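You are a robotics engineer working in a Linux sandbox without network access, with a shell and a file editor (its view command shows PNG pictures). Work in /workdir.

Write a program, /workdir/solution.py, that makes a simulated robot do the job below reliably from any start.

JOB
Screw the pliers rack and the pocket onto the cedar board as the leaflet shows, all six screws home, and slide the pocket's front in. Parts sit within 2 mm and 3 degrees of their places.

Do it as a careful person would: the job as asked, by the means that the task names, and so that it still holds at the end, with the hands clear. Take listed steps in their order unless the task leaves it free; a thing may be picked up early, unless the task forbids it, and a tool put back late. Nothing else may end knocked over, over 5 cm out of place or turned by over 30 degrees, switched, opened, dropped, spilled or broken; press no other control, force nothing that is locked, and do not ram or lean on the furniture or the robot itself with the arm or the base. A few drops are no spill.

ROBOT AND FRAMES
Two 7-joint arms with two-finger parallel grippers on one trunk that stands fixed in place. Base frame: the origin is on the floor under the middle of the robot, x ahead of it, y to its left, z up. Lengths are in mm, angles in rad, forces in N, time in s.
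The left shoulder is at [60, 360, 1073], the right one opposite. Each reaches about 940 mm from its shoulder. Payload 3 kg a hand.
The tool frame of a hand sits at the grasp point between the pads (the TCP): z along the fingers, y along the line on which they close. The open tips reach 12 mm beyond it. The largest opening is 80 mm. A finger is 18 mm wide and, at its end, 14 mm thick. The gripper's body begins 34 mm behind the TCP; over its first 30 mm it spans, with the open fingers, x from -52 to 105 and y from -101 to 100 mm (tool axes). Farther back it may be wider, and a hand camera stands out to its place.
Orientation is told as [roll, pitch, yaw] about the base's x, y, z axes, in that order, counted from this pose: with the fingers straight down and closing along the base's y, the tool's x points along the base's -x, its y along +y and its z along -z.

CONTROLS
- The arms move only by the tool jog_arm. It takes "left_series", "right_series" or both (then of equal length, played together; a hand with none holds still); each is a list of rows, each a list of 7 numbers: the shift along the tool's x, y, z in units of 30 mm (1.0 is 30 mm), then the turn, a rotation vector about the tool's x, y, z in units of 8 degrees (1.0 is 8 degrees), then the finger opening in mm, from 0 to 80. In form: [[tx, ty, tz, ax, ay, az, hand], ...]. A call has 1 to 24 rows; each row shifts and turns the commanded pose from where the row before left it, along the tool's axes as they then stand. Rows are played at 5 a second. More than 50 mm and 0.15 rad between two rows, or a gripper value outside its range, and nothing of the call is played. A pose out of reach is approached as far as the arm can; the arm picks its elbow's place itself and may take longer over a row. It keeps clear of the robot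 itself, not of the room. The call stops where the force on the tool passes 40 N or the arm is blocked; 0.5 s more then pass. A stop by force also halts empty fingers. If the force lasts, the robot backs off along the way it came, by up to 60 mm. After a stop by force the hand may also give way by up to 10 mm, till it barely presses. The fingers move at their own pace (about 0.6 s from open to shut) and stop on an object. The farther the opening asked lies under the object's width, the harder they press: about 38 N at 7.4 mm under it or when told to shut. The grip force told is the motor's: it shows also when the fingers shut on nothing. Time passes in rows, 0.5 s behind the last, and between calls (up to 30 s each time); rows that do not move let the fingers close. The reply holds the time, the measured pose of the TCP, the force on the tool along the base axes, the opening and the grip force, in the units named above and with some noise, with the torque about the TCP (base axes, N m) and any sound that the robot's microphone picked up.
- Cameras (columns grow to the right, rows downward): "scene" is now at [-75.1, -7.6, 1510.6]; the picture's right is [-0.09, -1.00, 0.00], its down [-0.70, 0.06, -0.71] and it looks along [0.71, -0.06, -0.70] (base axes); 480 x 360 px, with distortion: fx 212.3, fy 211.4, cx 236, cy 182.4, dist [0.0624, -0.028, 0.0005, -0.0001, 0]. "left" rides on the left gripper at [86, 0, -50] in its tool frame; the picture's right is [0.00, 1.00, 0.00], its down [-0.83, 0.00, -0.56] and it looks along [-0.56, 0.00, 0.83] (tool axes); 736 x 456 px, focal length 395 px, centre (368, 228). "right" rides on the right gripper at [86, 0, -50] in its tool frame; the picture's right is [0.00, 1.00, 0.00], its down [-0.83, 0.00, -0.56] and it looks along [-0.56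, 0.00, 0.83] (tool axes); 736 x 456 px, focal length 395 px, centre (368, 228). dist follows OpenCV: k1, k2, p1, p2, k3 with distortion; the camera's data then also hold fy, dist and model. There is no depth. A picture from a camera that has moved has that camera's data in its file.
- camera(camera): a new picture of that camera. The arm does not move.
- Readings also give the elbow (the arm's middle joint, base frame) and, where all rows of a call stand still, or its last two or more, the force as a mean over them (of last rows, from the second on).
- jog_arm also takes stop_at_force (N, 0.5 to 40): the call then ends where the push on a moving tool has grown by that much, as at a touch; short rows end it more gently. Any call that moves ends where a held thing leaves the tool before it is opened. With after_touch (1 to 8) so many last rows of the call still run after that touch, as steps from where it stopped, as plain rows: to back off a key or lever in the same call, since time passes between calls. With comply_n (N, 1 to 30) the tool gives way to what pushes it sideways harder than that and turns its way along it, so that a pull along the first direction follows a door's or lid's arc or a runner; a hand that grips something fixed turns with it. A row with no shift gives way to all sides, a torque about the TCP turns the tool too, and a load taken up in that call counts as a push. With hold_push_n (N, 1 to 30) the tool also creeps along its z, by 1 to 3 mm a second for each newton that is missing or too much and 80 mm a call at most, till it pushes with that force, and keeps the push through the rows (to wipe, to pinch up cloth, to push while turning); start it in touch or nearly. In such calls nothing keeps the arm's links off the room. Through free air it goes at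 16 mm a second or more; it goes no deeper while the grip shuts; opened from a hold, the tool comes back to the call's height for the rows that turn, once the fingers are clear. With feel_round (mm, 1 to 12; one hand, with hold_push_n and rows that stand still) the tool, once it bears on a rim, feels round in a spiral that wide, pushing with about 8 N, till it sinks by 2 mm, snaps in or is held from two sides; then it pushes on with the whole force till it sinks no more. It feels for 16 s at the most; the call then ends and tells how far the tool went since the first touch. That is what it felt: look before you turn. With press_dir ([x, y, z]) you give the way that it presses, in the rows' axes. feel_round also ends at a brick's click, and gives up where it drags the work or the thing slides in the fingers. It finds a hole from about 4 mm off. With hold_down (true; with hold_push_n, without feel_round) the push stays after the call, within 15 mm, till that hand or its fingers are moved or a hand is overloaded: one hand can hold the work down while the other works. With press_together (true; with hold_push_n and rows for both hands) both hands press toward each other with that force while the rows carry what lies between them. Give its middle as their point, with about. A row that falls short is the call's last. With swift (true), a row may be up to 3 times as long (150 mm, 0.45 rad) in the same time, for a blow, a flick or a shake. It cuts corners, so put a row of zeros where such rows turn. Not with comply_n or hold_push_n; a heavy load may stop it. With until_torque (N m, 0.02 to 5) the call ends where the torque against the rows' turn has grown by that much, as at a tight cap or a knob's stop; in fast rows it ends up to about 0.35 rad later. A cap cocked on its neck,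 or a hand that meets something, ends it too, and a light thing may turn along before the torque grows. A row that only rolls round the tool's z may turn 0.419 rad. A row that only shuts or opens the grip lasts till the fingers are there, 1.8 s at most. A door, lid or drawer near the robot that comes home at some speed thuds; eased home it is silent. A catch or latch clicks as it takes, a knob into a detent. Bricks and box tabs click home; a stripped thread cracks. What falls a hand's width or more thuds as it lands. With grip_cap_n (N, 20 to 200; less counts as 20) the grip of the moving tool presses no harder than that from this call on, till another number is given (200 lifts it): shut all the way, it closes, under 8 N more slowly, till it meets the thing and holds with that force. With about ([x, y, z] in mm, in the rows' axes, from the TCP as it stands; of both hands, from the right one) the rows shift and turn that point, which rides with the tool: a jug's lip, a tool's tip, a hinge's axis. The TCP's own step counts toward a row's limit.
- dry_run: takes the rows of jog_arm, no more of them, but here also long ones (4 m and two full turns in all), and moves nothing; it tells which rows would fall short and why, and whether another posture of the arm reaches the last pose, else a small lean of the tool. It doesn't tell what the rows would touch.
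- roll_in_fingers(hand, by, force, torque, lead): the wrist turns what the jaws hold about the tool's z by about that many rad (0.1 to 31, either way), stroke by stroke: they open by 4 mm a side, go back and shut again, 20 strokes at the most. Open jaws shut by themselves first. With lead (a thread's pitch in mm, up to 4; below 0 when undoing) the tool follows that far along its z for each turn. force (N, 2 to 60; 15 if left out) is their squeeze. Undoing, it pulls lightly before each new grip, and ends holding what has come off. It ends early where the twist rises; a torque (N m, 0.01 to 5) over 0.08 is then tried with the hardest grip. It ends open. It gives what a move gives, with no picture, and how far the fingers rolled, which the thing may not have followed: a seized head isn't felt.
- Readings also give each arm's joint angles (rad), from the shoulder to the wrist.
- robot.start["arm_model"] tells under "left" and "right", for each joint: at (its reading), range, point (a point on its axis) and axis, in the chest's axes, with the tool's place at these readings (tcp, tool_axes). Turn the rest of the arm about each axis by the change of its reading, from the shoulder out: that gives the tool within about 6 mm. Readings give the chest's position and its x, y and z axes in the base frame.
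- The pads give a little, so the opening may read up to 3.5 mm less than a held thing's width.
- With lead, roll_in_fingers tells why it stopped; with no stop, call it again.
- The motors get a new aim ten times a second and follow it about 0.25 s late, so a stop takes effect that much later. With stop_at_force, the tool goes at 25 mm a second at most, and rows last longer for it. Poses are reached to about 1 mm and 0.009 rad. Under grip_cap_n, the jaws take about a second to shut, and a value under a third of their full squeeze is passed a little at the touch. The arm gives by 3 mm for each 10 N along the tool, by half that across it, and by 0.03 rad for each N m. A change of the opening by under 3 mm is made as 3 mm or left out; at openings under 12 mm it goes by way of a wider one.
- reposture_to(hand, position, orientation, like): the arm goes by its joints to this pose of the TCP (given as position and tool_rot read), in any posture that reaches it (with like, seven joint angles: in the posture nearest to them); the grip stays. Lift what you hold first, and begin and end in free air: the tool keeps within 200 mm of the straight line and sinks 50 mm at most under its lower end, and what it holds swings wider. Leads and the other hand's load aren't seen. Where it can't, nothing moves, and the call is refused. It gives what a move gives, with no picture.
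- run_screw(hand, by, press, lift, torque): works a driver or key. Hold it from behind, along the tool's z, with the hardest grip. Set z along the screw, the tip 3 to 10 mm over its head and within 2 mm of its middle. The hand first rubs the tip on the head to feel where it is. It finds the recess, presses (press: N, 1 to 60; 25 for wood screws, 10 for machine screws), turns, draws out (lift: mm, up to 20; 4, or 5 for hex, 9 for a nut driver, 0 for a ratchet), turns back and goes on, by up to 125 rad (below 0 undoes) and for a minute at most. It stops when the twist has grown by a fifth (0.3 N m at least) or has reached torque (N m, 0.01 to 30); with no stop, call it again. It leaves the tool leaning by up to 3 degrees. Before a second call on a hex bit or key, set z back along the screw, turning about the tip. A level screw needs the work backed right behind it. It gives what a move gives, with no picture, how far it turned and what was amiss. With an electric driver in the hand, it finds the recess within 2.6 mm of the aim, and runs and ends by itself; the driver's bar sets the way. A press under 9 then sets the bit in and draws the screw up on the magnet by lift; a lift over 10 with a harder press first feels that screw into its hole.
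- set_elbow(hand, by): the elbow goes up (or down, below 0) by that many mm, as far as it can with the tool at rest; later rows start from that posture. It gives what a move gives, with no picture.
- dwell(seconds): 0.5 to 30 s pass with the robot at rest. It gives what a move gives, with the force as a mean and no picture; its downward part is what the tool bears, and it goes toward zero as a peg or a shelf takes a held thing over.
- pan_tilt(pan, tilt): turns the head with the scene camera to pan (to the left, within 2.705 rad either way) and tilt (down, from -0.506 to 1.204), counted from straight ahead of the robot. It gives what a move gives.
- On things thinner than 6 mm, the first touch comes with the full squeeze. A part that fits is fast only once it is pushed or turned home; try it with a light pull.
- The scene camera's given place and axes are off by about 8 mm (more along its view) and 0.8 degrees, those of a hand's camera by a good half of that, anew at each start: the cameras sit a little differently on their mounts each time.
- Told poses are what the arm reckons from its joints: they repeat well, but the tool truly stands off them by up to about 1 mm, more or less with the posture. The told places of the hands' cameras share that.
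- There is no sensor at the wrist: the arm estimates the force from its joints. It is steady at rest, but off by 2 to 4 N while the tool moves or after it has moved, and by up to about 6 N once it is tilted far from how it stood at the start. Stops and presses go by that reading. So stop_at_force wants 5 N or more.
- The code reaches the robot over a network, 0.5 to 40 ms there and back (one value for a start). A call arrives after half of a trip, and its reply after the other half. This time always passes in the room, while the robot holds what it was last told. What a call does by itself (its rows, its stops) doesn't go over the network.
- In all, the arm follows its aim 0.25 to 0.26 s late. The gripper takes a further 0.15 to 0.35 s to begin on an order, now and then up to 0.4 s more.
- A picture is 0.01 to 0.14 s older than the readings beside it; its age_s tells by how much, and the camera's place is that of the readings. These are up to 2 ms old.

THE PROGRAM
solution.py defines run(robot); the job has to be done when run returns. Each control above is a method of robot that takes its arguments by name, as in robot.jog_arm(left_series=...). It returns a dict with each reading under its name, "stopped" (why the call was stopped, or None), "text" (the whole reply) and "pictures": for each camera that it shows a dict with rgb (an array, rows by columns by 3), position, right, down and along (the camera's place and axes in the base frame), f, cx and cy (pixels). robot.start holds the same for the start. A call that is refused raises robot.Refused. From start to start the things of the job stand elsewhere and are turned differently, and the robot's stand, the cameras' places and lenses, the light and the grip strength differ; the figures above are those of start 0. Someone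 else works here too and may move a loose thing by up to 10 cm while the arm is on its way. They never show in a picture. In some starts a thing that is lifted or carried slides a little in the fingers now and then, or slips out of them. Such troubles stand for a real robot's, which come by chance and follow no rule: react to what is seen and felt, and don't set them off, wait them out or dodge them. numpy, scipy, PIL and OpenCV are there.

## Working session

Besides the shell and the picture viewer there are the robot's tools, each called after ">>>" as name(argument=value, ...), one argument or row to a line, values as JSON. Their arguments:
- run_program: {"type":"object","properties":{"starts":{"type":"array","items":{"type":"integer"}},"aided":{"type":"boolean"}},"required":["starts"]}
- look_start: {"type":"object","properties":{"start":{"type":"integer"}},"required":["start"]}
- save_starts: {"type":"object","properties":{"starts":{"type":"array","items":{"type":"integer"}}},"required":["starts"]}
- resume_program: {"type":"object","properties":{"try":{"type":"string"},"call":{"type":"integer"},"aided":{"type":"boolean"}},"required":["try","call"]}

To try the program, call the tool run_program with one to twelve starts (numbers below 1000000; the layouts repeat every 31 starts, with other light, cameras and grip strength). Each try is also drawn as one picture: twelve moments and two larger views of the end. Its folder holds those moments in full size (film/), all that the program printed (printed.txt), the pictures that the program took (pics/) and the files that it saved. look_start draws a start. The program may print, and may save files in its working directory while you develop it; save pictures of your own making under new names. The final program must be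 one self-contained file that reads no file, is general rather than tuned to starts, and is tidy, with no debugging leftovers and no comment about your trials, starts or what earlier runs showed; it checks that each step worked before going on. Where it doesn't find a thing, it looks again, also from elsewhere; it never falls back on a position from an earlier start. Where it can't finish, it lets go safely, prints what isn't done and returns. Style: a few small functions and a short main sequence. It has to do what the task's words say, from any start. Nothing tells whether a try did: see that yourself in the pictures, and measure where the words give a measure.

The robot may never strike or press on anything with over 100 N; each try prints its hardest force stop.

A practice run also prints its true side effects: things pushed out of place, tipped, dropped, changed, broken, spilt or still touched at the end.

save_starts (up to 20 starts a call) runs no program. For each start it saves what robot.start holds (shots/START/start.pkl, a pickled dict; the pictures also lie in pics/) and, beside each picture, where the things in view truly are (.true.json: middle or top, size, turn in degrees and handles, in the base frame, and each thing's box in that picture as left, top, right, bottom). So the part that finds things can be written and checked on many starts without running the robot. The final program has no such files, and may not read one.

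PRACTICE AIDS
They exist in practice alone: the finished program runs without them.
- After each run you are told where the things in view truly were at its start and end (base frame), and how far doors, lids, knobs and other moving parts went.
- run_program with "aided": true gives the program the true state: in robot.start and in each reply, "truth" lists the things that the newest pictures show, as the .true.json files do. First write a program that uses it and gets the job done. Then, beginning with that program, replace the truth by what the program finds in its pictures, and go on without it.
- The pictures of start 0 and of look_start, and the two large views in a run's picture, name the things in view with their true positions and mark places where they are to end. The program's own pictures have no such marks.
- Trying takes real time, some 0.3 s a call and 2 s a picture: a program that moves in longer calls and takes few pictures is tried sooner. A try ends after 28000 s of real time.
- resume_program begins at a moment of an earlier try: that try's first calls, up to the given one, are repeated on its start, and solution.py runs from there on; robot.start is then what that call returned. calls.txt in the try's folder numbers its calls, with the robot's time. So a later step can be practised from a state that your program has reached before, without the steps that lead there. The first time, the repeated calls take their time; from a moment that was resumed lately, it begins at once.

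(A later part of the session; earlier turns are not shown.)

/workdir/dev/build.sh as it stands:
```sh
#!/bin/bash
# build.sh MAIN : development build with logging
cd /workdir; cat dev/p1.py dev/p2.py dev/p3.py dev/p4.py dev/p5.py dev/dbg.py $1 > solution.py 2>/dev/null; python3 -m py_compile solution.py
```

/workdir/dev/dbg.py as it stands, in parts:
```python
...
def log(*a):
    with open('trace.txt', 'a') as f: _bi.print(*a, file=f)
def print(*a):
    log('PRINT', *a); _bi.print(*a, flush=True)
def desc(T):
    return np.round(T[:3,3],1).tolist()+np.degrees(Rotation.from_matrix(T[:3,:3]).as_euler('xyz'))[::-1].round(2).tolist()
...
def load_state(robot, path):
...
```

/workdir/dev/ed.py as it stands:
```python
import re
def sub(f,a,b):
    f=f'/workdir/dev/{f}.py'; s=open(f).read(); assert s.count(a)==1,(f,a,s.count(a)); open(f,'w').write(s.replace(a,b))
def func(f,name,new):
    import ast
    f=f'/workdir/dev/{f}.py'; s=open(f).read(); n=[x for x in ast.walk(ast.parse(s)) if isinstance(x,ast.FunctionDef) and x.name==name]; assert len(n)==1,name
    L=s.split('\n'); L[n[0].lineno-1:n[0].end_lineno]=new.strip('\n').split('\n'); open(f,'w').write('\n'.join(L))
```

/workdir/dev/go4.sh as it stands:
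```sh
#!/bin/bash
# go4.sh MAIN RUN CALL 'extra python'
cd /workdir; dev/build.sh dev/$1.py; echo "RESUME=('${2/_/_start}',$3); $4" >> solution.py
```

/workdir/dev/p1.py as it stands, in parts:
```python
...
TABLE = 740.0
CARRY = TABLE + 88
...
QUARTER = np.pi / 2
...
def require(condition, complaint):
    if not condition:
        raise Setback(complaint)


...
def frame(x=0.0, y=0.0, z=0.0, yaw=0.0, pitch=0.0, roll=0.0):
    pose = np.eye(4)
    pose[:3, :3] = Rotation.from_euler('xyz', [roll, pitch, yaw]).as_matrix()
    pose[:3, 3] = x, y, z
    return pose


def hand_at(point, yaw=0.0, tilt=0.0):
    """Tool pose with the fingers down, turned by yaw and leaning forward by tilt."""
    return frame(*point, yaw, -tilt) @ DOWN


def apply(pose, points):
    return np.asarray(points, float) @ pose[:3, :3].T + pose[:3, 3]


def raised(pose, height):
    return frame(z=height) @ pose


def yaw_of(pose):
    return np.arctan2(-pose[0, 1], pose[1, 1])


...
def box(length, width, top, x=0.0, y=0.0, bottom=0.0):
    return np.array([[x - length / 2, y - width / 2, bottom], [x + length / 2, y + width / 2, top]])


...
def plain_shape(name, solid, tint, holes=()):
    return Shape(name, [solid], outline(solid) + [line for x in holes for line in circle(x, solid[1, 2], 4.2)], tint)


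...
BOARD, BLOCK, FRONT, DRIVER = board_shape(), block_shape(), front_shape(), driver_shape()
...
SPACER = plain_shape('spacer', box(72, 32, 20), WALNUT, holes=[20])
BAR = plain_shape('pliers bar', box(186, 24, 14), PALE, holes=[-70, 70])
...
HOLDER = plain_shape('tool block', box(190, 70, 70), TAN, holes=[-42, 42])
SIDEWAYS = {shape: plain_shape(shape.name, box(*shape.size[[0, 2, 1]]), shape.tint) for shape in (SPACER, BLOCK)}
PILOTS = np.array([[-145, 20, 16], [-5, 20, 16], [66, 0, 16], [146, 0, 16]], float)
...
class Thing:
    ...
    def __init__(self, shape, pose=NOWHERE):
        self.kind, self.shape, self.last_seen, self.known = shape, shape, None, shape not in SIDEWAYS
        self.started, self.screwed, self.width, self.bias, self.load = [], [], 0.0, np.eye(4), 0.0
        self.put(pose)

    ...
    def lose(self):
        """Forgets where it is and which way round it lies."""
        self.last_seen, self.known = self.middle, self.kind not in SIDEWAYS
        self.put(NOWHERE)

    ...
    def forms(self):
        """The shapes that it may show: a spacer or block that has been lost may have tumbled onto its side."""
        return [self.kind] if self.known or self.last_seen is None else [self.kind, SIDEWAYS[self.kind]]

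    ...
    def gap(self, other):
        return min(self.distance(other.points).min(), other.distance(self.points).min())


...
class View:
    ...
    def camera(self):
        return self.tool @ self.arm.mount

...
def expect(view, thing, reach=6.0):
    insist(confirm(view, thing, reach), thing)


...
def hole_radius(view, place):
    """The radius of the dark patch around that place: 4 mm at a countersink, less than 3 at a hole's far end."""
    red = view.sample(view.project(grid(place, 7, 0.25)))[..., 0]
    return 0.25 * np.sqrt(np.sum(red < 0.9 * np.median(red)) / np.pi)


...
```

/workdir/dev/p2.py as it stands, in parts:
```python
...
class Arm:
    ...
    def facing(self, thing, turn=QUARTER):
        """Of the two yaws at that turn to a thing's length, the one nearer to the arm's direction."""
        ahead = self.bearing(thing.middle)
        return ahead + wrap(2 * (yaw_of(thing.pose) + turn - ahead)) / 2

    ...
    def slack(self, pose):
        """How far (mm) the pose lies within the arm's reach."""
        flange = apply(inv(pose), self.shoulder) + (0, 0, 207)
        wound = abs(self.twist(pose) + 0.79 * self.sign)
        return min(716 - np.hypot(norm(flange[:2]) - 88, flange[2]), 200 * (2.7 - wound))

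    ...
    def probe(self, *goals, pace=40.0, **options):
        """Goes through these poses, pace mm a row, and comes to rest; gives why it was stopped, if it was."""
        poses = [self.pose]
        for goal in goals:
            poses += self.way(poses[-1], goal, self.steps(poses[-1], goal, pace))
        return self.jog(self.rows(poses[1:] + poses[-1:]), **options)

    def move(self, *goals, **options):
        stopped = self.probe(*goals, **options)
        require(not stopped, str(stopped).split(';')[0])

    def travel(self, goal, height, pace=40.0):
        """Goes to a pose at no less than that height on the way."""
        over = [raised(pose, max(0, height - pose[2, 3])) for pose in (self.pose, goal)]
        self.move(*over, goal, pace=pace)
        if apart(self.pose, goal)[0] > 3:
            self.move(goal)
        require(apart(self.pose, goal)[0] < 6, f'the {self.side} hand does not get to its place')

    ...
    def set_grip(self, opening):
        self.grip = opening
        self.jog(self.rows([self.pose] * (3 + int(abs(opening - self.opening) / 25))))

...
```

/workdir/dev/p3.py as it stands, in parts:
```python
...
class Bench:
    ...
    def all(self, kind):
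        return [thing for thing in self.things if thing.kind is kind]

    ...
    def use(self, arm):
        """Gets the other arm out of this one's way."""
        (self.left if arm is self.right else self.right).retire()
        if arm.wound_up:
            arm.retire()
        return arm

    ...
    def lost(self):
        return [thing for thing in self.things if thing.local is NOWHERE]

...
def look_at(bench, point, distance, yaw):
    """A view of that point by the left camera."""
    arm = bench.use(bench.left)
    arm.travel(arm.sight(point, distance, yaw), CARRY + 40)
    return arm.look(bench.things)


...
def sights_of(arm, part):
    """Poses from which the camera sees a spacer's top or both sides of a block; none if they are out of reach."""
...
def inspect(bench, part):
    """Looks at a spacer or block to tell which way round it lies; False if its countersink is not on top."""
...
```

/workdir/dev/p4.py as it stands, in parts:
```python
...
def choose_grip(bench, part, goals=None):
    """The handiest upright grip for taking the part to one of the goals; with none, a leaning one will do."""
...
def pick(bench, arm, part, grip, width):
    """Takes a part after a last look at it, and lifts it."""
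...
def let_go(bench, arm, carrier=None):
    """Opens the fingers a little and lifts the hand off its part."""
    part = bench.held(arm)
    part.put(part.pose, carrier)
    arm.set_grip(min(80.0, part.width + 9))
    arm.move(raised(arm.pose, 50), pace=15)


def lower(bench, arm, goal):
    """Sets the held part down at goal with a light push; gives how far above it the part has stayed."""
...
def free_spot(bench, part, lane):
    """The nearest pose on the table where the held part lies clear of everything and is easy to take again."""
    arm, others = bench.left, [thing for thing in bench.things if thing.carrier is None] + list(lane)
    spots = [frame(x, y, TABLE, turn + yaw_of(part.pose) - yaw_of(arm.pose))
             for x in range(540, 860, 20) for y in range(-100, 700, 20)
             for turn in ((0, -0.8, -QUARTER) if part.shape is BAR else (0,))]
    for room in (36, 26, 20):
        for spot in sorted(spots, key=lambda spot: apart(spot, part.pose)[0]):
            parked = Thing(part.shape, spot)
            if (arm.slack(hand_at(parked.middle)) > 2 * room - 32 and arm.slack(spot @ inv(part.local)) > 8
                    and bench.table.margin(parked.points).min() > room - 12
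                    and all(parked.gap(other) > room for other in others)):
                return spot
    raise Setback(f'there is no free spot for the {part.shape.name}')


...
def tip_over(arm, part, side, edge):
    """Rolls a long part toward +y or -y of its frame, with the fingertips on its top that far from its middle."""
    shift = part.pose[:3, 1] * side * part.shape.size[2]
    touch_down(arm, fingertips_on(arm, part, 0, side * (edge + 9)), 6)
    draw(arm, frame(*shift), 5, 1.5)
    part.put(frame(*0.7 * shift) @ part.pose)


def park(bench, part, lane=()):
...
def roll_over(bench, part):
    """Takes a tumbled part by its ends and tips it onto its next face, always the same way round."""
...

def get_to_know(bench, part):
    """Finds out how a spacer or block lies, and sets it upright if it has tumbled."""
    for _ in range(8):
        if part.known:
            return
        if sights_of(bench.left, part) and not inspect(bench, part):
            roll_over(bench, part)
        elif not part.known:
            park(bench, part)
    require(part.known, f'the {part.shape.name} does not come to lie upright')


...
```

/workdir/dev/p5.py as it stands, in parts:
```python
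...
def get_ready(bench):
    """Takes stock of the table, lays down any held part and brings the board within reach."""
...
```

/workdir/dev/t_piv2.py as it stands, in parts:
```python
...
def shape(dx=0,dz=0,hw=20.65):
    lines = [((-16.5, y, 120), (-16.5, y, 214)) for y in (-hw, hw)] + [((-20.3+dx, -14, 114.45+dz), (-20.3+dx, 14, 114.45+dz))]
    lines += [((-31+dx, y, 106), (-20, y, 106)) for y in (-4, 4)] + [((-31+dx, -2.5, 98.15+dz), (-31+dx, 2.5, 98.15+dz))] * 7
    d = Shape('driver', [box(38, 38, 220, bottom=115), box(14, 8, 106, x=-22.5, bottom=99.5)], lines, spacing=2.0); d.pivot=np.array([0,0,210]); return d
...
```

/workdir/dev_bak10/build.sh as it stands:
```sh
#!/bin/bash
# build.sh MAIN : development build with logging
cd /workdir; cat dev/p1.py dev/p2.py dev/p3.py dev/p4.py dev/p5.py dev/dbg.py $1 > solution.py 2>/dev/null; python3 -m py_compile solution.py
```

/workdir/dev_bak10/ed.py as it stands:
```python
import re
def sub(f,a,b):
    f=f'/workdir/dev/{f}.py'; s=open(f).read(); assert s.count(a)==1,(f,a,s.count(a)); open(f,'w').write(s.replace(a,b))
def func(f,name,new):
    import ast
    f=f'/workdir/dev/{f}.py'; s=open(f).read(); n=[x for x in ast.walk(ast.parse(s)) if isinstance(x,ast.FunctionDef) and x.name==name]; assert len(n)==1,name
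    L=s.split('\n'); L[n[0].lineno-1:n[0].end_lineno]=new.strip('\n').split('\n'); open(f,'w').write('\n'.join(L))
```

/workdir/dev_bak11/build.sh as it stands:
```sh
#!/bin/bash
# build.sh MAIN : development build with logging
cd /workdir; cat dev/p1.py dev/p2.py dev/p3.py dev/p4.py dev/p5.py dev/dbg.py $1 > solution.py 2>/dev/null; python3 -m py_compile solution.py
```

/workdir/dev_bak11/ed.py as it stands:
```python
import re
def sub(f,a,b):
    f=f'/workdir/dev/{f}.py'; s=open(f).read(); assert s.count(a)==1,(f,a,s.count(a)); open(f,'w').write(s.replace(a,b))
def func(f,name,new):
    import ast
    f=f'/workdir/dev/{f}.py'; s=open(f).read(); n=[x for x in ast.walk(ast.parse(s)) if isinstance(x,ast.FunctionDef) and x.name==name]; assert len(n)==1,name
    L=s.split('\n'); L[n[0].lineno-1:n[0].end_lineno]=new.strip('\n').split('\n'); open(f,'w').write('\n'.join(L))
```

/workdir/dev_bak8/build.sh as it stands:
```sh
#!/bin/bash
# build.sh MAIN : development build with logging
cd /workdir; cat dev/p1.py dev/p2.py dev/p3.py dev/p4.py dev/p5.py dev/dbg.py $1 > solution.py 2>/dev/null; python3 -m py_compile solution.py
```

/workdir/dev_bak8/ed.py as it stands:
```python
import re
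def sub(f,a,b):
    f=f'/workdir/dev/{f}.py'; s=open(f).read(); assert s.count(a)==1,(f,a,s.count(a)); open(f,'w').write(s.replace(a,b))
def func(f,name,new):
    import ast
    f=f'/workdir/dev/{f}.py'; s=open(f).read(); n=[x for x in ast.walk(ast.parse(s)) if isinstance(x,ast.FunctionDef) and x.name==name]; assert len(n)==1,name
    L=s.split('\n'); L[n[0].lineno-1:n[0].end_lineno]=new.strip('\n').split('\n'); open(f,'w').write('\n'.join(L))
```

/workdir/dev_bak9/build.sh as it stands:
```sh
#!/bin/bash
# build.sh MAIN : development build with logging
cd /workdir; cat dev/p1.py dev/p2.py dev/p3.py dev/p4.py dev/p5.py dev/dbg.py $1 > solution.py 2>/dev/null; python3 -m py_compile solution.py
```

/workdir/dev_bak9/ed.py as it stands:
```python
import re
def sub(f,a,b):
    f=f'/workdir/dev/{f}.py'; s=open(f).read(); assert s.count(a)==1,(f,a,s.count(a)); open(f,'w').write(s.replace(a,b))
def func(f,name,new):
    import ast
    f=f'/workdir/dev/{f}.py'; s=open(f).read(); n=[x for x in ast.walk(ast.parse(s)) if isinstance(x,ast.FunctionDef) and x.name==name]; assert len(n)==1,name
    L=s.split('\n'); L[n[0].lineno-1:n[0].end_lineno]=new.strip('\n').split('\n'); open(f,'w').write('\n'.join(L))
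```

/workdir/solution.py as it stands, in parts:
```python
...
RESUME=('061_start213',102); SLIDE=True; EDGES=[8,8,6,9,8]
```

>>> resume_program(
  try="061_start213",
  call=102,
)

```text
start 213: the program ran to its end; ended at 267 s after 60 calls; force stops 0; side effects: none; picture: runs/075_start213/film.png
truly, at the start (base frame, mm): cedar board middle [783.0, -74.0, 749.0], turned -93.0 degrees; walnut spacer middle [720.0, 173.0, 750.0], turned -174.0 degrees; walnut spacer middle [612.0, 279.0, 750.0], turned 154.0 degrees; pliers bar middle [596.0, 17.0, 747.0], turned -81.0 degrees; grooved cherry block middle [857.0, 201.0, 750.0], turned -150.0 degrees; grooved cherry block middle [934.0, 216.0, 750.0], turned 0.0 degrees; pocket front middle [773.0, 366.0, 750.0], turned -90.0 degrees; wood screw middle [593.0, -337.0, 761.0], turned -59.0 degrees; wood screw middle [608.0, -363.0, 761.0], turned -59.0 degrees; wood screw middle [624.0, -389.0, 761.0], turned -59.0 degrees; wood screw middle [619.0, -322.0, 761.0], turned -59.0 degrees; wood screw middle [634.0, -347.0, 761.0], turned -59.0 degrees; wood screw middle [650.0, -373.0, 761.0], turned -59.0 degrees; screw stand middle [621.0, -355.0, 754.0], turned -59.0 degrees; electric cross screwdriver middle [885.0, -368.0, 899.0], turned -105.0 degrees; cross screwdriver middle [865.0, -449.0, 841.0], turned -105.0 degrees
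truly, at the end (base frame, mm): cedar board middle [675.0, 8.0, 749.0], turned -94.0 degrees; walnut spacer middle [721.0, 465.0, 750.0], turned -180.0 degrees; walnut spacer middle [612.0, 279.0, 750.0], turned 154.0 degrees; pliers bar middle [672.0, 315.0, 747.0], turned -48.0 degrees; grooved cherry block middle [857.0, 201.0, 750.0], turned -150.0 degrees; grooved cherry block middle [895.0, 254.0, 750.0], turned 0.0 degrees; pocket front middle [773.0, 366.0, 750.0], turned -90.0 degrees; wood screw middle [593.0, -337.0, 761.0], turned -59.0 degrees; wood screw middle [608.0, -363.0, 761.0], turned -59.0 degrees; wood screw middle [624.0, -389.0, 761.0], turned -59.0 degrees; wood screw middle [619.0, -322.0, 761.0], turned -59.0 degrees; wood screw middle [634.0, -347.0, 761.0], turned -59.0 degrees; wood screw middle [650.0, -373.0, 761.0], turned -59.0 degrees; screw stand middle [621.0, -355.0, 754.0], turned -59.0 degrees; cross screwdriver middle [865.0, -449.0, 841.0], turned -105.0 degrees; electric cross screwdriver middle [885.0, -368.0, 899.0], turned -105.0 degrees
slid to [894.6, 254.5, 740.0, -179.81, 0.0, 0.0]
bar [680.0, 320.0, 740.0, -45.72, 0.0, 0.0]
height 16.899999999999977
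8 [np.float64(0.92), np.float64(0.41)] [679.8, 320.9, 740.0, -47.28] [np.float64(4.3), np.float64(4.0)]
height 18.899999999999977
8 [np.float64(0.95), np.float64(0.6)] [675.9, 317.7, 740.0, -46.3] [np.float64(4.3), np.float64(3.8)]
height 20.899999999999977
6 [np.float64(0.94), np.float64(0.45)] [676.7, 319.6, 740.0, -48.14] [np.float64(4.3), np.float64(4.0)]
height 21.700000000000045
9 [np.float64(0.35), np.float64(0.54)] [671.2, 313.6, 740.0, -47.71] [np.float64(4.2), np.float64(3.8)]
height 18.299999999999955
8 [np.float64(0.95), np.float64(0.61)] [671.8, 315.4, 740.0, -47.61] [np.float64(4.2), np.float64(4.0)]
```

```bash
cd /workdir; python3 - <<'EOF'
import sys; sys.path.insert(0,'/workdir/dev')
from ed import *
sub('p1',"SIDEWAYS = {shape: plain_shape(shape.name, box(*shape.size[[0, 2, 1]]), shape.tint) for shape in (SPACER, BLOCK)}",
 "SIDEWAYS = {shape: plain_shape(shape.name, box(*shape.size[[0, 2, 1]]), shape.tint) for shape in (SPACER, BLOCK, BAR)}")
sub('p1',"shape, shape, None, shape not in SIDEWAYS","shape, shape, None, shape not in (SPACER, BLOCK)")
sub('p1',"a spacer or block that has been lost may have tumbled","a part that has been lost may have tumbled")
sub('p4',"if part.shape is BAR else (0,))]","if part.kind is BAR else (0,))]")
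func('p4','get_to_know','''
def lay_bar_flat(bench, bar):
    """Looks at a bar that has been lost. If it stands on its narrow side, tips it so that its countersinks come up."""
    arm = bench.use(bench.left)
    if bar.shape is not BAR:
        park(bench, bar)
    view = look_at(bench, bar.middle, 240, arm.facing(bar))
    expect(view, bar, 12)
    if bar.shape is not BAR:
        near = np.sign(apply(inv(bar.pose), view.camera[:3, 3])[1])
        radii = [hole_radius(view, bar.pose @ frame(x, 7 * near, 12, roll=QUARTER)) for x in (-70, 70)]
        log('bar holes', np.round(radii, 1), near)
        tip_over(arm, bar, -near if np.mean(radii) > 3.2 else near, 2)
        expect(look_at(bench, bar.middle, 240, arm.facing(bar)), bar, 12)
    bar.known = bar.shape is BAR


def get_to_know(bench, part):
    """Finds out how a part lies, and sets it upright if it has tumbled."""
    for _ in range(8):
        if part.known:
            return
        if part.kind is BAR:
            lay_bar_flat(bench, part)
        elif sights_of(bench.left, part) and not inspect(bench, part):
            roll_over(bench, part)
        elif not part.known:
            park(bench, part)
    require(part.known, f'the {part.shape.name} does not come to lie upright')
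''')
EOF
cat > dev/m6.py <<'EOF'

def run(robot):
    """Development test: stands the bar on its side, then has it set right."""
    import traceback
    bench = load_state(robot, f'/workdir/runs/{RESUME[0]}/state_{RESUME[1]}.pkl')
    arm = bench.use(bench.left); bar = bench.all(BAR)[0]
    for roll, h in TOSS:
      try:
        pick(bench, arm, bar, *choose_grip(bench, bar)[:2])
        at = hand_at((*AT, TABLE + h), -0.8)
        arm.travel(raised(at, 30), CARRY); arm.move(raised(at, 30) @ frame(roll=roll), pace=15); arm.probe(at @ frame(roll=roll), pace=4, stop_at_force=8)
        arm.set_grip(60); arm.move(raised(arm.pose, 60)); arm.move(raised(at, 90)); bar.lose()
        get_ready(bench); print('found', 'flat' if bar.shape is BAR else 'SIDEWAYS', desc(bar.pose)[:4])
        get_to_know(bench, bar)
        view = look_at(bench, bar.middle, 240, arm.facing(bar))
        print('   end', bar.known, [round(float(hole_radius(view, bar.pose @ frame(x, 0, 14))), 1) for x in (-70, 70)])
      except Exception as e:
        print('CRASH', traceback.format_exc()[-300:]); break
EOF
dev/go4.sh m6 061_213 102 'AT=(670,330); TOSS=[(1.15,88),(-1.15,88),(1.3,98),(-1.3,98)]'
```

```text
(no output)
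```

>>> resume_program(
  try="061_start213",
  call=102,
)

```text
start 213: the program ran to its end; ended at 206 s after 26 calls; force stops 0; side effects: none; picture: runs/076_start213/film.png
truly, at the start (base frame, mm): cedar board middle [783.0, -74.0, 749.0], turned -93.0 degrees; walnut spacer middle [720.0, 173.0, 750.0], turned -174.0 degrees; walnut spacer middle [612.0, 279.0, 750.0], turned 154.0 degrees; pliers bar middle [596.0, 17.0, 747.0], turned -81.0 degrees; grooved cherry block middle [857.0, 201.0, 750.0], turned -150.0 degrees; grooved cherry block middle [934.0, 216.0, 750.0], turned 0.0 degrees; pocket front middle [773.0, 366.0, 750.0], turned -90.0 degrees; wood screw middle [593.0, -337.0, 761.0], turned -59.0 degrees; wood screw middle [608.0, -363.0, 761.0], turned -59.0 degrees; wood screw middle [624.0, -389.0, 761.0], turned -59.0 degrees; wood screw middle [619.0, -322.0, 761.0], turned -59.0 degrees; wood screw middle [634.0, -347.0, 761.0], turned -59.0 degrees; wood screw middle [650.0, -373.0, 761.0], turned -59.0 degrees; screw stand middle [621.0, -355.0, 754.0], turned -59.0 degrees; electric cross screwdriver middle [885.0, -368.0, 899.0], turned -105.0 degrees; cross screwdriver middle [865.0, -449.0, 841.0], turned -105.0 degrees
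truly, at the end (base frame, mm): cedar board middle [675.0, 8.0, 749.0], turned -94.0 degrees; walnut spacer middle [721.0, 465.0, 750.0], turned -180.0 degrees; walnut spacer middle [609.0, 276.0, 750.0], turned 144.0 degrees; pliers bar middle [640.0, 299.0, 747.0], turned -45.0 degrees; grooved cherry block middle [857.0, 201.0, 750.0], turned -150.0 degrees; grooved cherry block middle [934.0, 216.0, 750.0], turned 0.0 degrees; pocket front middle [773.0, 366.0, 750.0], turned -90.0 degrees; wood screw middle [593.0, -337.0, 761.0], turned -59.0 degrees; wood screw middle [608.0, -363.0, 761.0], turned -59.0 degrees; wood screw middle [624.0, -389.0, 761.0], turned -59.0 degrees; wood screw middle [619.0, -322.0, 761.0], turned -59.0 degrees; wood screw middle [634.0, -347.0, 761.0], turned -59.0 degrees; wood screw middle [650.0, -373.0, 761.0], turned -59.0 degrees; screw stand middle [621.0, -355.0, 754.0], turned -59.0 degrees; cross screwdriver middle [865.0, -449.0, 841.0], turned -105.0 degrees; electric cross screwdriver middle [885.0, -368.0, 899.0], turned -105.0 degrees
found flat [639.0, 299.8, 740.0, -45.3]
   end True [2.4, 2.4]
CRASH Traceback (most recent call last):
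  File "solution.py", line 1893, in run
    pick(bench, arm, bar, *choose_grip(bench, bar)[:2])
                           ~~~~~~~~~~~~~~~~~~~~~~~^^^^
TypeError: 'NoneType' object is not subscriptable
```

```bash
cd /workdir; python3 - <<'EOF'
import sys; sys.path.insert(0,'/workdir/dev')
from ed import *
func('p4','lay_bar_flat','''
def countersunk(view, face):
    """Whether the view shows countersinks in that face of the bar."""
    log('bar holes', [round(hole_radius(view, face @ frame(x)), 1) for x in (-70, 70)])
    return np.mean([hole_radius(view, face @ frame(x)) for x in (-70, 70)]) > 3.2


def lay_bar_flat(bench, bar):
    """Looks at a bar that has been lost. If it stands on its narrow side, tips it so that its countersinks come up."""
    if bar.shape is not BAR:
        park(bench, bar)
    view = look_at(bench, bar.middle, 240, bench.left.facing(bar))
    expect(view, bar, 12)
    if bar.shape is BAR:
        bar.known = countersunk(view, raised(bar.pose, 14))
    else:
        near = np.sign(apply(inv(bar.pose), view.camera[:3, 3])[1])
        side = -near if countersunk(view, bar.pose @ frame(0, 7 * near, 12, roll=QUARTER)) else near
        tip_over(bench.left, bar, side, 2)
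        expect(look_at(bench, bar.middle, 240, bench.left.facing(bar)), bar, 12)
''')
EOF
cat > dev/m6.py <<'EOF'

def run(robot):
    """Development test: stands the bar on its side, then has it set right."""
    import traceback
    bench = load_state(robot, f'/workdir/runs/{RESUME[0]}/state_{RESUME[1]}.pkl')
    arm = bench.use(bench.left); bar = bench.all(BAR)[0]
    for flip in (0, 1):
      try:
        pick(bench, arm, bar, *choose_grip(bench, bar)[:2])
        at = hand_at((548, 430, TABLE + 24), -QUARTER)
        lean = frame(548, 430, TABLE + 24, pitch=-1.15) @ frame(-548, -430, -TABLE - 24) @ at
        arm.travel(raised(at, 90), CARRY); arm.move(raised(lean, 90), pace=15); arm.probe(lean, pace=4, stop_at_force=8)
        arm.set_grip(44); arm.move(arm.pose @ frame(z=-40), pace=8); arm.move(raised(arm.pose, 100)); arm.move(raised(at, 120)); bar.lose()
        get_ready(bench); print('found', 'flat' if bar.shape is BAR else 'SIDEWAYS', desc(bar.pose)[:4])
        if flip and bar.shape is not BAR:
            goal = frame(680, 330, TABLE, yaw_of(bar.pose) + np.pi); g, w, _ = choose_grip(bench, bar, [goal])
            pick(bench, arm, bar, g, w); arm.travel(raised(goal @ inv(bar.local), 5), CARRY); lower(bench, arm, goal); let_go(bench, arm)
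        get_to_know(bench, bar); print('   end', bar.known, desc(bar.pose)[:4])
      except Exception as e:
        print('CRASH', traceback.format_exc()[-300:]); break
EOF
dev/go4.sh m6 061_213 102 'pass'
```

```text
(no output)
```

>>> resume_program(
  try="061_start213",
  call=102,
)

```text
start 213: the program ran to its end; ended at 312 s after 82 calls; force stops 0; side effects: hb bar is still touched; picture: runs/077_start213/film.png
truly, at the start (base frame, mm): cedar board middle [783.0, -74.0, 749.0], turned -93.0 degrees; walnut spacer middle [720.0, 173.0, 750.0], turned -174.0 degrees; walnut spacer middle [612.0, 279.0, 750.0], turned 154.0 degrees; pliers bar middle [596.0, 17.0, 747.0], turned -81.0 degrees; grooved cherry block middle [857.0, 201.0, 750.0], turned -150.0 degrees; grooved cherry block middle [934.0, 216.0, 750.0], turned 0.0 degrees; pocket front middle [773.0, 366.0, 750.0], turned -90.0 degrees; wood screw middle [593.0, -337.0, 761.0], turned -59.0 degrees; wood screw middle [608.0, -363.0, 761.0], turned -59.0 degrees; wood screw middle [624.0, -389.0, 761.0], turned -59.0 degrees; wood screw middle [619.0, -322.0, 761.0], turned -59.0 degrees; wood screw middle [634.0, -347.0, 761.0], turned -59.0 degrees; wood screw middle [650.0, -373.0, 761.0], turned -59.0 degrees; screw stand middle [621.0, -355.0, 754.0], turned -59.0 degrees; electric cross screwdriver middle [885.0, -368.0, 899.0], turned -105.0 degrees; cross screwdriver middle [865.0, -449.0, 841.0], turned -105.0 degrees
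truly, at the end (base frame, mm): cedar board middle [675.0, 8.0, 749.0], turned -94.0 degrees; walnut spacer middle [721.0, 465.0, 750.0], turned -180.0 degrees; walnut spacer middle [612.0, 279.0, 750.0], turned 154.0 degrees; pliers bar middle [558.0, 432.0, 747.0], turned -85.0 degrees; grooved cherry block middle [857.0, 201.0, 750.0], turned -150.0 degrees; grooved cherry block middle [934.0, 216.0, 750.0], turned 0.0 degrees; pocket front middle [773.0, 366.0, 750.0], turned -90.0 degrees; wood screw middle [593.0, -337.0, 761.0], turned -59.0 degrees; wood screw middle [608.0, -363.0, 761.0], turned -59.0 degrees; wood screw middle [624.0, -389.0, 761.0], turned -59.0 degrees; wood screw middle [619.0, -322.0, 761.0], turned -59.0 degrees; wood screw middle [634.0, -347.0, 761.0], turned -59.0 degrees; wood screw middle [650.0, -373.0, 761.0], turned -59.0 degrees; screw stand middle [621.0, -355.0, 754.0], turned -59.0 degrees; electric cross screwdriver middle [885.0, -368.0, 899.0], turned -105.0 degrees; cross screwdriver middle [865.0, -449.0, 841.0], turned -105.0 degrees
found SIDEWAYS [563.9, 431.1, 740.0, -85.72]
   end True [570.4, 440.5, 740.0, 90.56]
found SIDEWAYS [558.3, 431.8, 740.0, -85.44]
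CRASH  f'the fingers have not closed on the {part.shape.name}')
    ~~~~~~~^^^^^^^^^^^^^^^^^^^^^^^^^^^^^^^^^^^^^^^^^^^^^^^^^^^^^^^^^^^^^^^^^^^^^^^^^^^^^^^^^^^^^^^^^^^^^
  File "solution.py", line 31, in require
    raise Setback(complaint)
<run_path>.Setback: the fingers have not closed on the pliers bar
```

```bash
cd /workdir; grep "bar\|CRASH" runs/077_start213/trace.txt | cut -c1-130; python3 - <<'EOF'
import cv2,numpy as np,glob,re
R='/workdir/runs/077_start213/'
L=open(R+'trace.txt').read().split('\n'); fs=sorted(glob.glob(R+'pics/*.png'),key=lambda f:int(f.split('/')[-1].split('_')[0])); fs=[f for f in fs if '/000_' not in f]
k=0; sel=[]
for i,l in enumerate(L):
    if re.match(r"  #\d+ camera",l):
        if any('bar' in x for x in L[i+1:i+3]): sel.append(fs[k])
        k+=1
ims=[cv2.resize(cv2.imread(f),None,fx=.58,fy=.58) for f in sel][-9:]
ims+= [ims[0]*0]*(-len(ims)%3)
cv2.imwrite('/workdir/pics/m.png',np.vstack([np.hstack(ims[i:i+3]) for i in range(0,len(ims),3)]))
EOF
```

```text
confirm pliers bar [680.5, 319.9, 740.0, -45.9] [0.49 0.   0.97 0.64] 
found pliers bar [563.9, 431.1, 740.0, -85.72] 1.83 SIDEWAYS
confirm pliers bar [564.4, 431.0, 740.0, -85.73] [0.51 0.   1.   0.61] SIDEWAYS
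put down pliers bar [560.0, 440.0, 740.0, 90.29, 0.0, 0.0]
hold pliers bar [-0.0, -0.0, 0.1, -0.0, 0.14, 0.01] 1.0 1.0
confirm pliers bar [560.6, 440.5, 740.0, 90.11] [0.73 0.   1.   0.95] SIDEWAYS
bar holes [np.float64(3.0), np.float64(3.5)]
confirm pliers bar [570.7, 440.2, 740.0, 90.57] [6.71 0.01 0.99 0.91] 
confirm pliers bar [570.4, 440.5, 740.0, 90.56] [0.39 0.   0.98 0.93] 
bar holes [np.float64(4.0), np.float64(4.1)]
confirm pliers bar [571.0, 440.2, 740.0, 90.63] [0.64 0.   1.   0.59] 
found pliers bar [558.3, 431.8, 740.0, -85.44] 1.38 SIDEWAYS
confirm pliers bar [557.9, 431.8, 740.0, -85.45] [0.42 0.   1.   0.66] 
PRINT CRASH  f'the fingers have not closed on the {part.shape.name}')
<run_path>.Setback: the fingers have not closed on the pliers bar
```

View /workdir/pics/m.png

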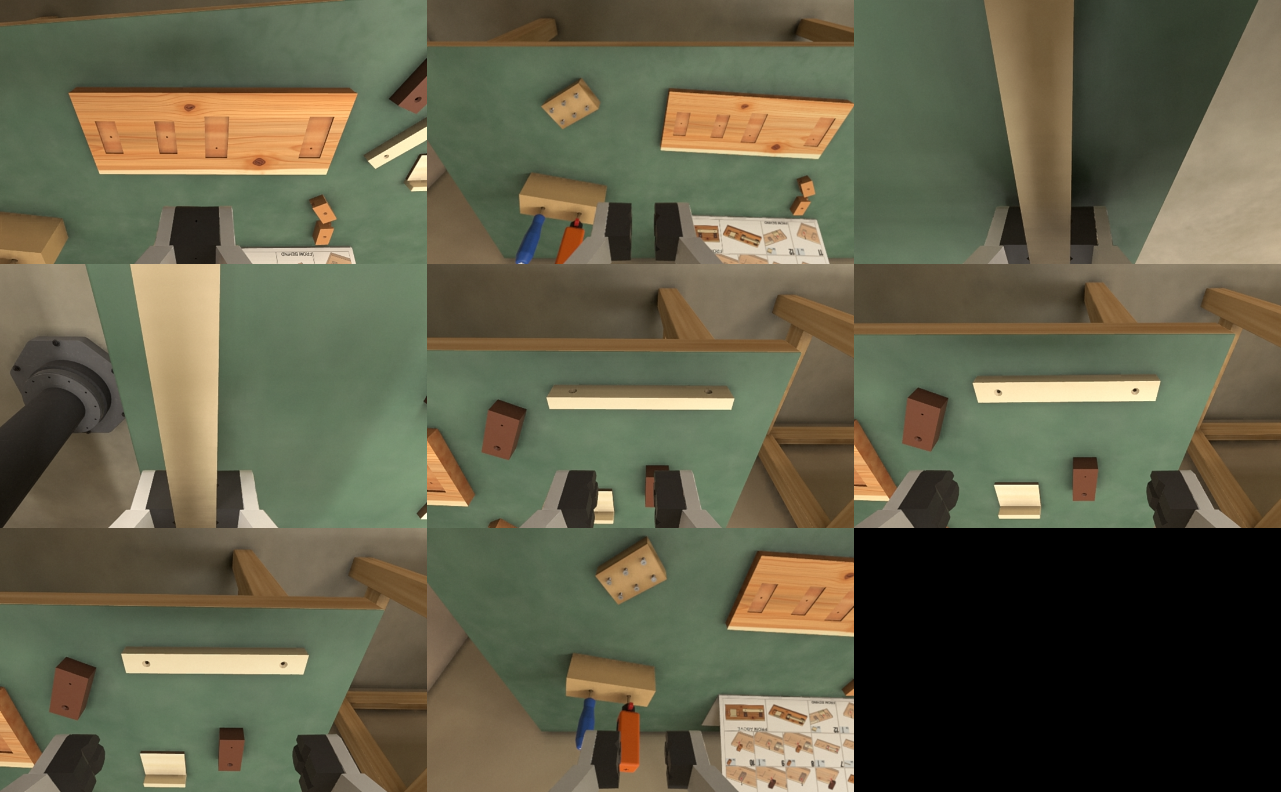

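```bash
cd /workdir; python3 - <<'EOF'
import sys; sys.path.insert(0,'/workdir/dev')
from ed import *
sub('p4',"for x in (-70, 70)]) > 3.2","for x in (-70, 70)]) > 2.8")
func('p4','lay_bar_flat','''
def lay_bar_flat(bench, bar):
    """Looks at a bar that has been lost. If it stands on its narrow side, tips it so that its countersinks come up."""
    arm = bench.left
    view = look_at(bench, bar.middle, 240, arm.facing(bar))
    expect(view, bar, 12)
    if bar.shape is BAR:
        bar.known = countersunk(view, raised(bar.pose, 14))
    elif arm.slack(hand_at(bar.middle)) < 5 or any(bar.gap(other) < 16 for other in bench.things if other is not bar):
        park(bench, bar)
    else:
        near = np.sign(apply(inv(bar.pose), view.camera[:3, 3])[1])
        tip_over(arm, bar, -near if countersunk(view, bar.pose @ frame(0, 7 * near, 12, roll=QUARTER)) else near, 2)
''')
EOF
sed -i 's/pitch=-1.15/pitch=-1.3/; s/for flip in (0, 1)/for flip in (1, 0)/' dev/m6.py; dev/go4.sh m6 061_213 102 'pass'
```

```text
(no output)
```

>>> resume_program(
  try="061_start213",
  call=102,
)

```text
start 213: the program ran to its end; ended at 226 s after 41 calls; force stops 0; side effects: none; picture: runs/078_start213/film.png
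truly, at the start (base frame, mm): cedar board middle [783.0, -74.0, 749.0], turned -93.0 degrees; walnut spacer middle [720.0, 173.0, 750.0], turned -174.0 degrees; walnut spacer middle [612.0, 279.0, 750.0], turned 154.0 degrees; pliers bar middle [596.0, 17.0, 747.0], turned -81.0 degrees; grooved cherry block middle [857.0, 201.0, 750.0], turned -150.0 degrees; grooved cherry block middle [934.0, 216.0, 750.0], turned 0.0 degrees; pocket front middle [773.0, 366.0, 750.0], turned -90.0 degrees; wood screw middle [593.0, -337.0, 761.0], turned -59.0 degrees; wood screw middle [608.0, -363.0, 761.0], turned -59.0 degrees; wood screw middle [624.0, -389.0, 761.0], turned -59.0 degrees; wood screw middle [619.0, -322.0, 761.0], turned -59.0 degrees; wood screw middle [634.0, -347.0, 761.0], turned -59.0 degrees; wood screw middle [650.0, -373.0, 761.0], turned -59.0 degrees; screw stand middle [621.0, -355.0, 754.0], turned -59.0 degrees; electric cross screwdriver middle [885.0, -368.0, 899.0], turned -105.0 degrees; cross screwdriver middle [865.0, -449.0, 841.0], turned -105.0 degrees
truly, at the end (base frame, mm): cedar board middle [675.0, 8.0, 749.0], turned -94.0 degrees; walnut spacer middle [721.0, 465.0, 750.0], turned -180.0 degrees; walnut spacer middle [612.0, 279.0, 750.0], turned 154.0 degrees; pliers bar middle [606.0, 428.0, 747.0], turned -85.0 degrees; grooved cherry block middle [857.0, 201.0, 750.0], turned -150.0 degrees; grooved cherry block middle [934.0, 216.0, 750.0], turned 0.0 degrees; pocket front middle [773.0, 366.0, 750.0], turned -90.0 degrees; wood screw middle [593.0, -337.0, 761.0], turned -59.0 degrees; wood screw middle [608.0, -363.0, 761.0], turned -59.0 degrees; wood screw middle [624.0, -389.0, 761.0], turned -59.0 degrees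; wood screw middle [619.0, -322.0, 761.0], turned -59.0 degrees; wood screw middle [634.0, -347.0, 761.0], turned -59.0 degrees; wood screw middle [650.0, -373.0, 761.0], turned -59.0 degrees; screw stand middle [621.0, -355.0, 754.0], turned -59.0 degrees; cross screwdriver middle [865.0, -449.0, 841.0], turned -105.0 degrees; electric cross screwdriver middle [885.0, -368.0, 899.0], turned -105.0 degrees
found flat [605.6, 429.2, 740.0, -84.32]
CRASH o_know
    require(part.known, f'the {part.shape.name} does not come to lie upright')
    ~~~~~~~^^^^^^^^^^^^^^^^^^^^^^^^^^^^^^^^^^^^^^^^^^^^^^^^^^^^^^^^^^^^^^^^^^^
  File "solution.py", line 31, in require
    raise Setback(complaint)
<run_path>.Setback: the pliers bar does not come to lie upright
```

```bash
cd /workdir; grep "bar holes" runs/078_start213/trace.txt | head -2; sed -i 's/pitch=-1.3/pitch=-1.17/; s/arm.set_grip(44)/arm.set_grip(36)/' dev/m6.py; dev/go4.sh m6 061_213 102 'pass'
```

```text
bar holes [np.float64(2.4), np.float64(2.4)]
bar holes [np.float64(2.5), np.float64(2.4)]
```

>>> resume_program(
  try="061_start213",
  call=102,
)

```text
start 213: the program ran to its end; ended at 276 s after 59 calls; force stops 0; side effects: none; picture: runs/079_start213/film.png
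truly, at the start (base frame, mm): cedar board middle [783.0, -74.0, 749.0], turned -93.0 degrees; walnut spacer middle [720.0, 173.0, 750.0], turned -174.0 degrees; walnut spacer middle [612.0, 279.0, 750.0], turned 154.0 degrees; pliers bar middle [596.0, 17.0, 747.0], turned -81.0 degrees; grooved cherry block middle [857.0, 201.0, 750.0], turned -150.0 degrees; grooved cherry block middle [934.0, 216.0, 750.0], turned 0.0 degrees; pocket front middle [773.0, 366.0, 750.0], turned -90.0 degrees; wood screw middle [593.0, -337.0, 761.0], turned -59.0 degrees; wood screw middle [608.0, -363.0, 761.0], turned -59.0 degrees; wood screw middle [624.0, -389.0, 761.0], turned -59.0 degrees; wood screw middle [619.0, -322.0, 761.0], turned -59.0 degrees; wood screw middle [634.0, -347.0, 761.0], turned -59.0 degrees; wood screw middle [650.0, -373.0, 761.0], turned -59.0 degrees; screw stand middle [621.0, -355.0, 754.0], turned -59.0 degrees; electric cross screwdriver middle [885.0, -368.0, 899.0], turned -105.0 degrees; cross screwdriver middle [865.0, -449.0, 841.0], turned -105.0 degrees
truly, at the end (base frame, mm): cedar board middle [675.0, 8.0, 749.0], turned -94.0 degrees; walnut spacer middle [721.0, 465.0, 750.0], turned -180.0 degrees; walnut spacer middle [612.0, 279.0, 750.0], turned 154.0 degrees; pliers bar middle [540.0, 434.0, 747.0], turned 93.0 degrees; grooved cherry block middle [857.0, 201.0, 750.0], turned -150.0 degrees; grooved cherry block middle [934.0, 216.0, 750.0], turned 0.0 degrees; pocket front middle [773.0, 366.0, 750.0], turned -90.0 degrees; wood screw middle [593.0, -337.0, 761.0], turned -59.0 degrees; wood screw middle [608.0, -363.0, 761.0], turned -59.0 degrees; wood screw middle [624.0, -389.0, 761.0], turned -59.0 degrees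; wood screw middle [619.0, -322.0, 761.0], turned -59.0 degrees; wood screw middle [634.0, -347.0, 761.0], turned -59.0 degrees; wood screw middle [650.0, -373.0, 761.0], turned -59.0 degrees; screw stand middle [621.0, -355.0, 754.0], turned -59.0 degrees; cross screwdriver middle [865.0, -449.0, 841.0], turned -105.0 degrees; electric cross screwdriver middle [885.0, -368.0, 899.0], turned -105.0 degrees
found flat [545.3, 432.1, 740.0, -90.34]
   end True [545.4, 431.3, 740.0, -90.42]
found flat [539.0, 433.3, 740.0, -87.07]
   end True [539.7, 433.6, 740.0, -87.19]
```

```bash
cd /workdir; sed -i 's/pitch=-1.17/pitch=-1.15/; s/arm.set_grip(36)/arm.set_grip(46)/; s/for flip in (1, 0)/for flip in (1, 0, 1)/' dev/m6.py; dev/go4.sh m6 061_213 102 'pass'
```

```text
(no output)
```

>>> resume_program(
  try="061_start213",
  call=102,
)

```text
start 213: the program ran to its end; ended at 248 s after 44 calls; force stops 0; side effects: none; picture: runs/080_start213/film.png
truly, at the start (base frame, mm): cedar board middle [783.0, -74.0, 749.0], turned -93.0 degrees; walnut spacer middle [720.0, 173.0, 750.0], turned -174.0 degrees; walnut spacer middle [612.0, 279.0, 750.0], turned 154.0 degrees; pliers bar middle [596.0, 17.0, 747.0], turned -81.0 degrees; grooved cherry block middle [857.0, 201.0, 750.0], turned -150.0 degrees; grooved cherry block middle [934.0, 216.0, 750.0], turned 0.0 degrees; pocket front middle [773.0, 366.0, 750.0], turned -90.0 degrees; wood screw middle [593.0, -337.0, 761.0], turned -59.0 degrees; wood screw middle [608.0, -363.0, 761.0], turned -59.0 degrees; wood screw middle [624.0, -389.0, 761.0], turned -59.0 degrees; wood screw middle [619.0, -322.0, 761.0], turned -59.0 degrees; wood screw middle [634.0, -347.0, 761.0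], turned -59.0 degrees; wood screw middle [650.0, -373.0, 761.0], turned -59.0 degrees; screw stand middle [621.0, -355.0, 754.0], turned -59.0 degrees; electric cross screwdriver middle [885.0, -368.0, 899.0], turned -105.0 degrees; cross screwdriver middle [865.0, -449.0, 841.0], turned -105.0 degrees
truly, at the end (base frame, mm): cedar board middle [675.0, 8.0, 749.0], turned -94.0 degrees; walnut spacer middle [721.0, 465.0, 750.0], turned -180.0 degrees; walnut spacer middle [612.0, 279.0, 750.0], turned 154.0 degrees; pliers bar middle [681.0, 331.0, 752.0], turned 83.0 degrees; grooved cherry block middle [857.0, 201.0, 750.0], turned -150.0 degrees; grooved cherry block middle [934.0, 216.0, 750.0], turned 0.0 degrees; pocket front middle [773.0, 366.0, 750.0], turned -90.0 degrees; wood screw middle [593.0, -337.0, 761.0], turned -59.0 degrees; wood screw middle [608.0, -363.0, 761.0], turned -59.0 degrees; wood screw middle [624.0, -389.0, 761.0], turned -59.0 degrees; wood screw middle [619.0, -322.0, 761.0], turned -59.0 degrees; wood screw middle [634.0, -347.0, 761.0], turned -59.0 degrees; wood screw middle [650.0, -373.0, 761.0], turned -59.0 degrees; screw stand middle [621.0, -355.0, 754.0], turned -59.0 degrees; cross screwdriver middle [865.0, -449.0, 841.0], turned -105.0 degrees; electric cross screwdriver middle [885.0, -368.0, 899.0], turned -105.0 degrees
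found SIDEWAYS [563.4, 431.3, 740.0, -95.9]
CRASH  part, 8) and ends_match(view, part) > 0.55, part)
    ~~~~~~^^^^^^^^^^^^^^^^^^^^^^^^^^^^^^^^^^^^^^^^^^^^^^^^^^^^^^^^^^^^^^^^
  File "solution.py", line 421, in insist
    raise Setback(f'the {thing.shape.name} is not where it should be')
<run_path>.Setback: the pliers bar is not where it should be
```

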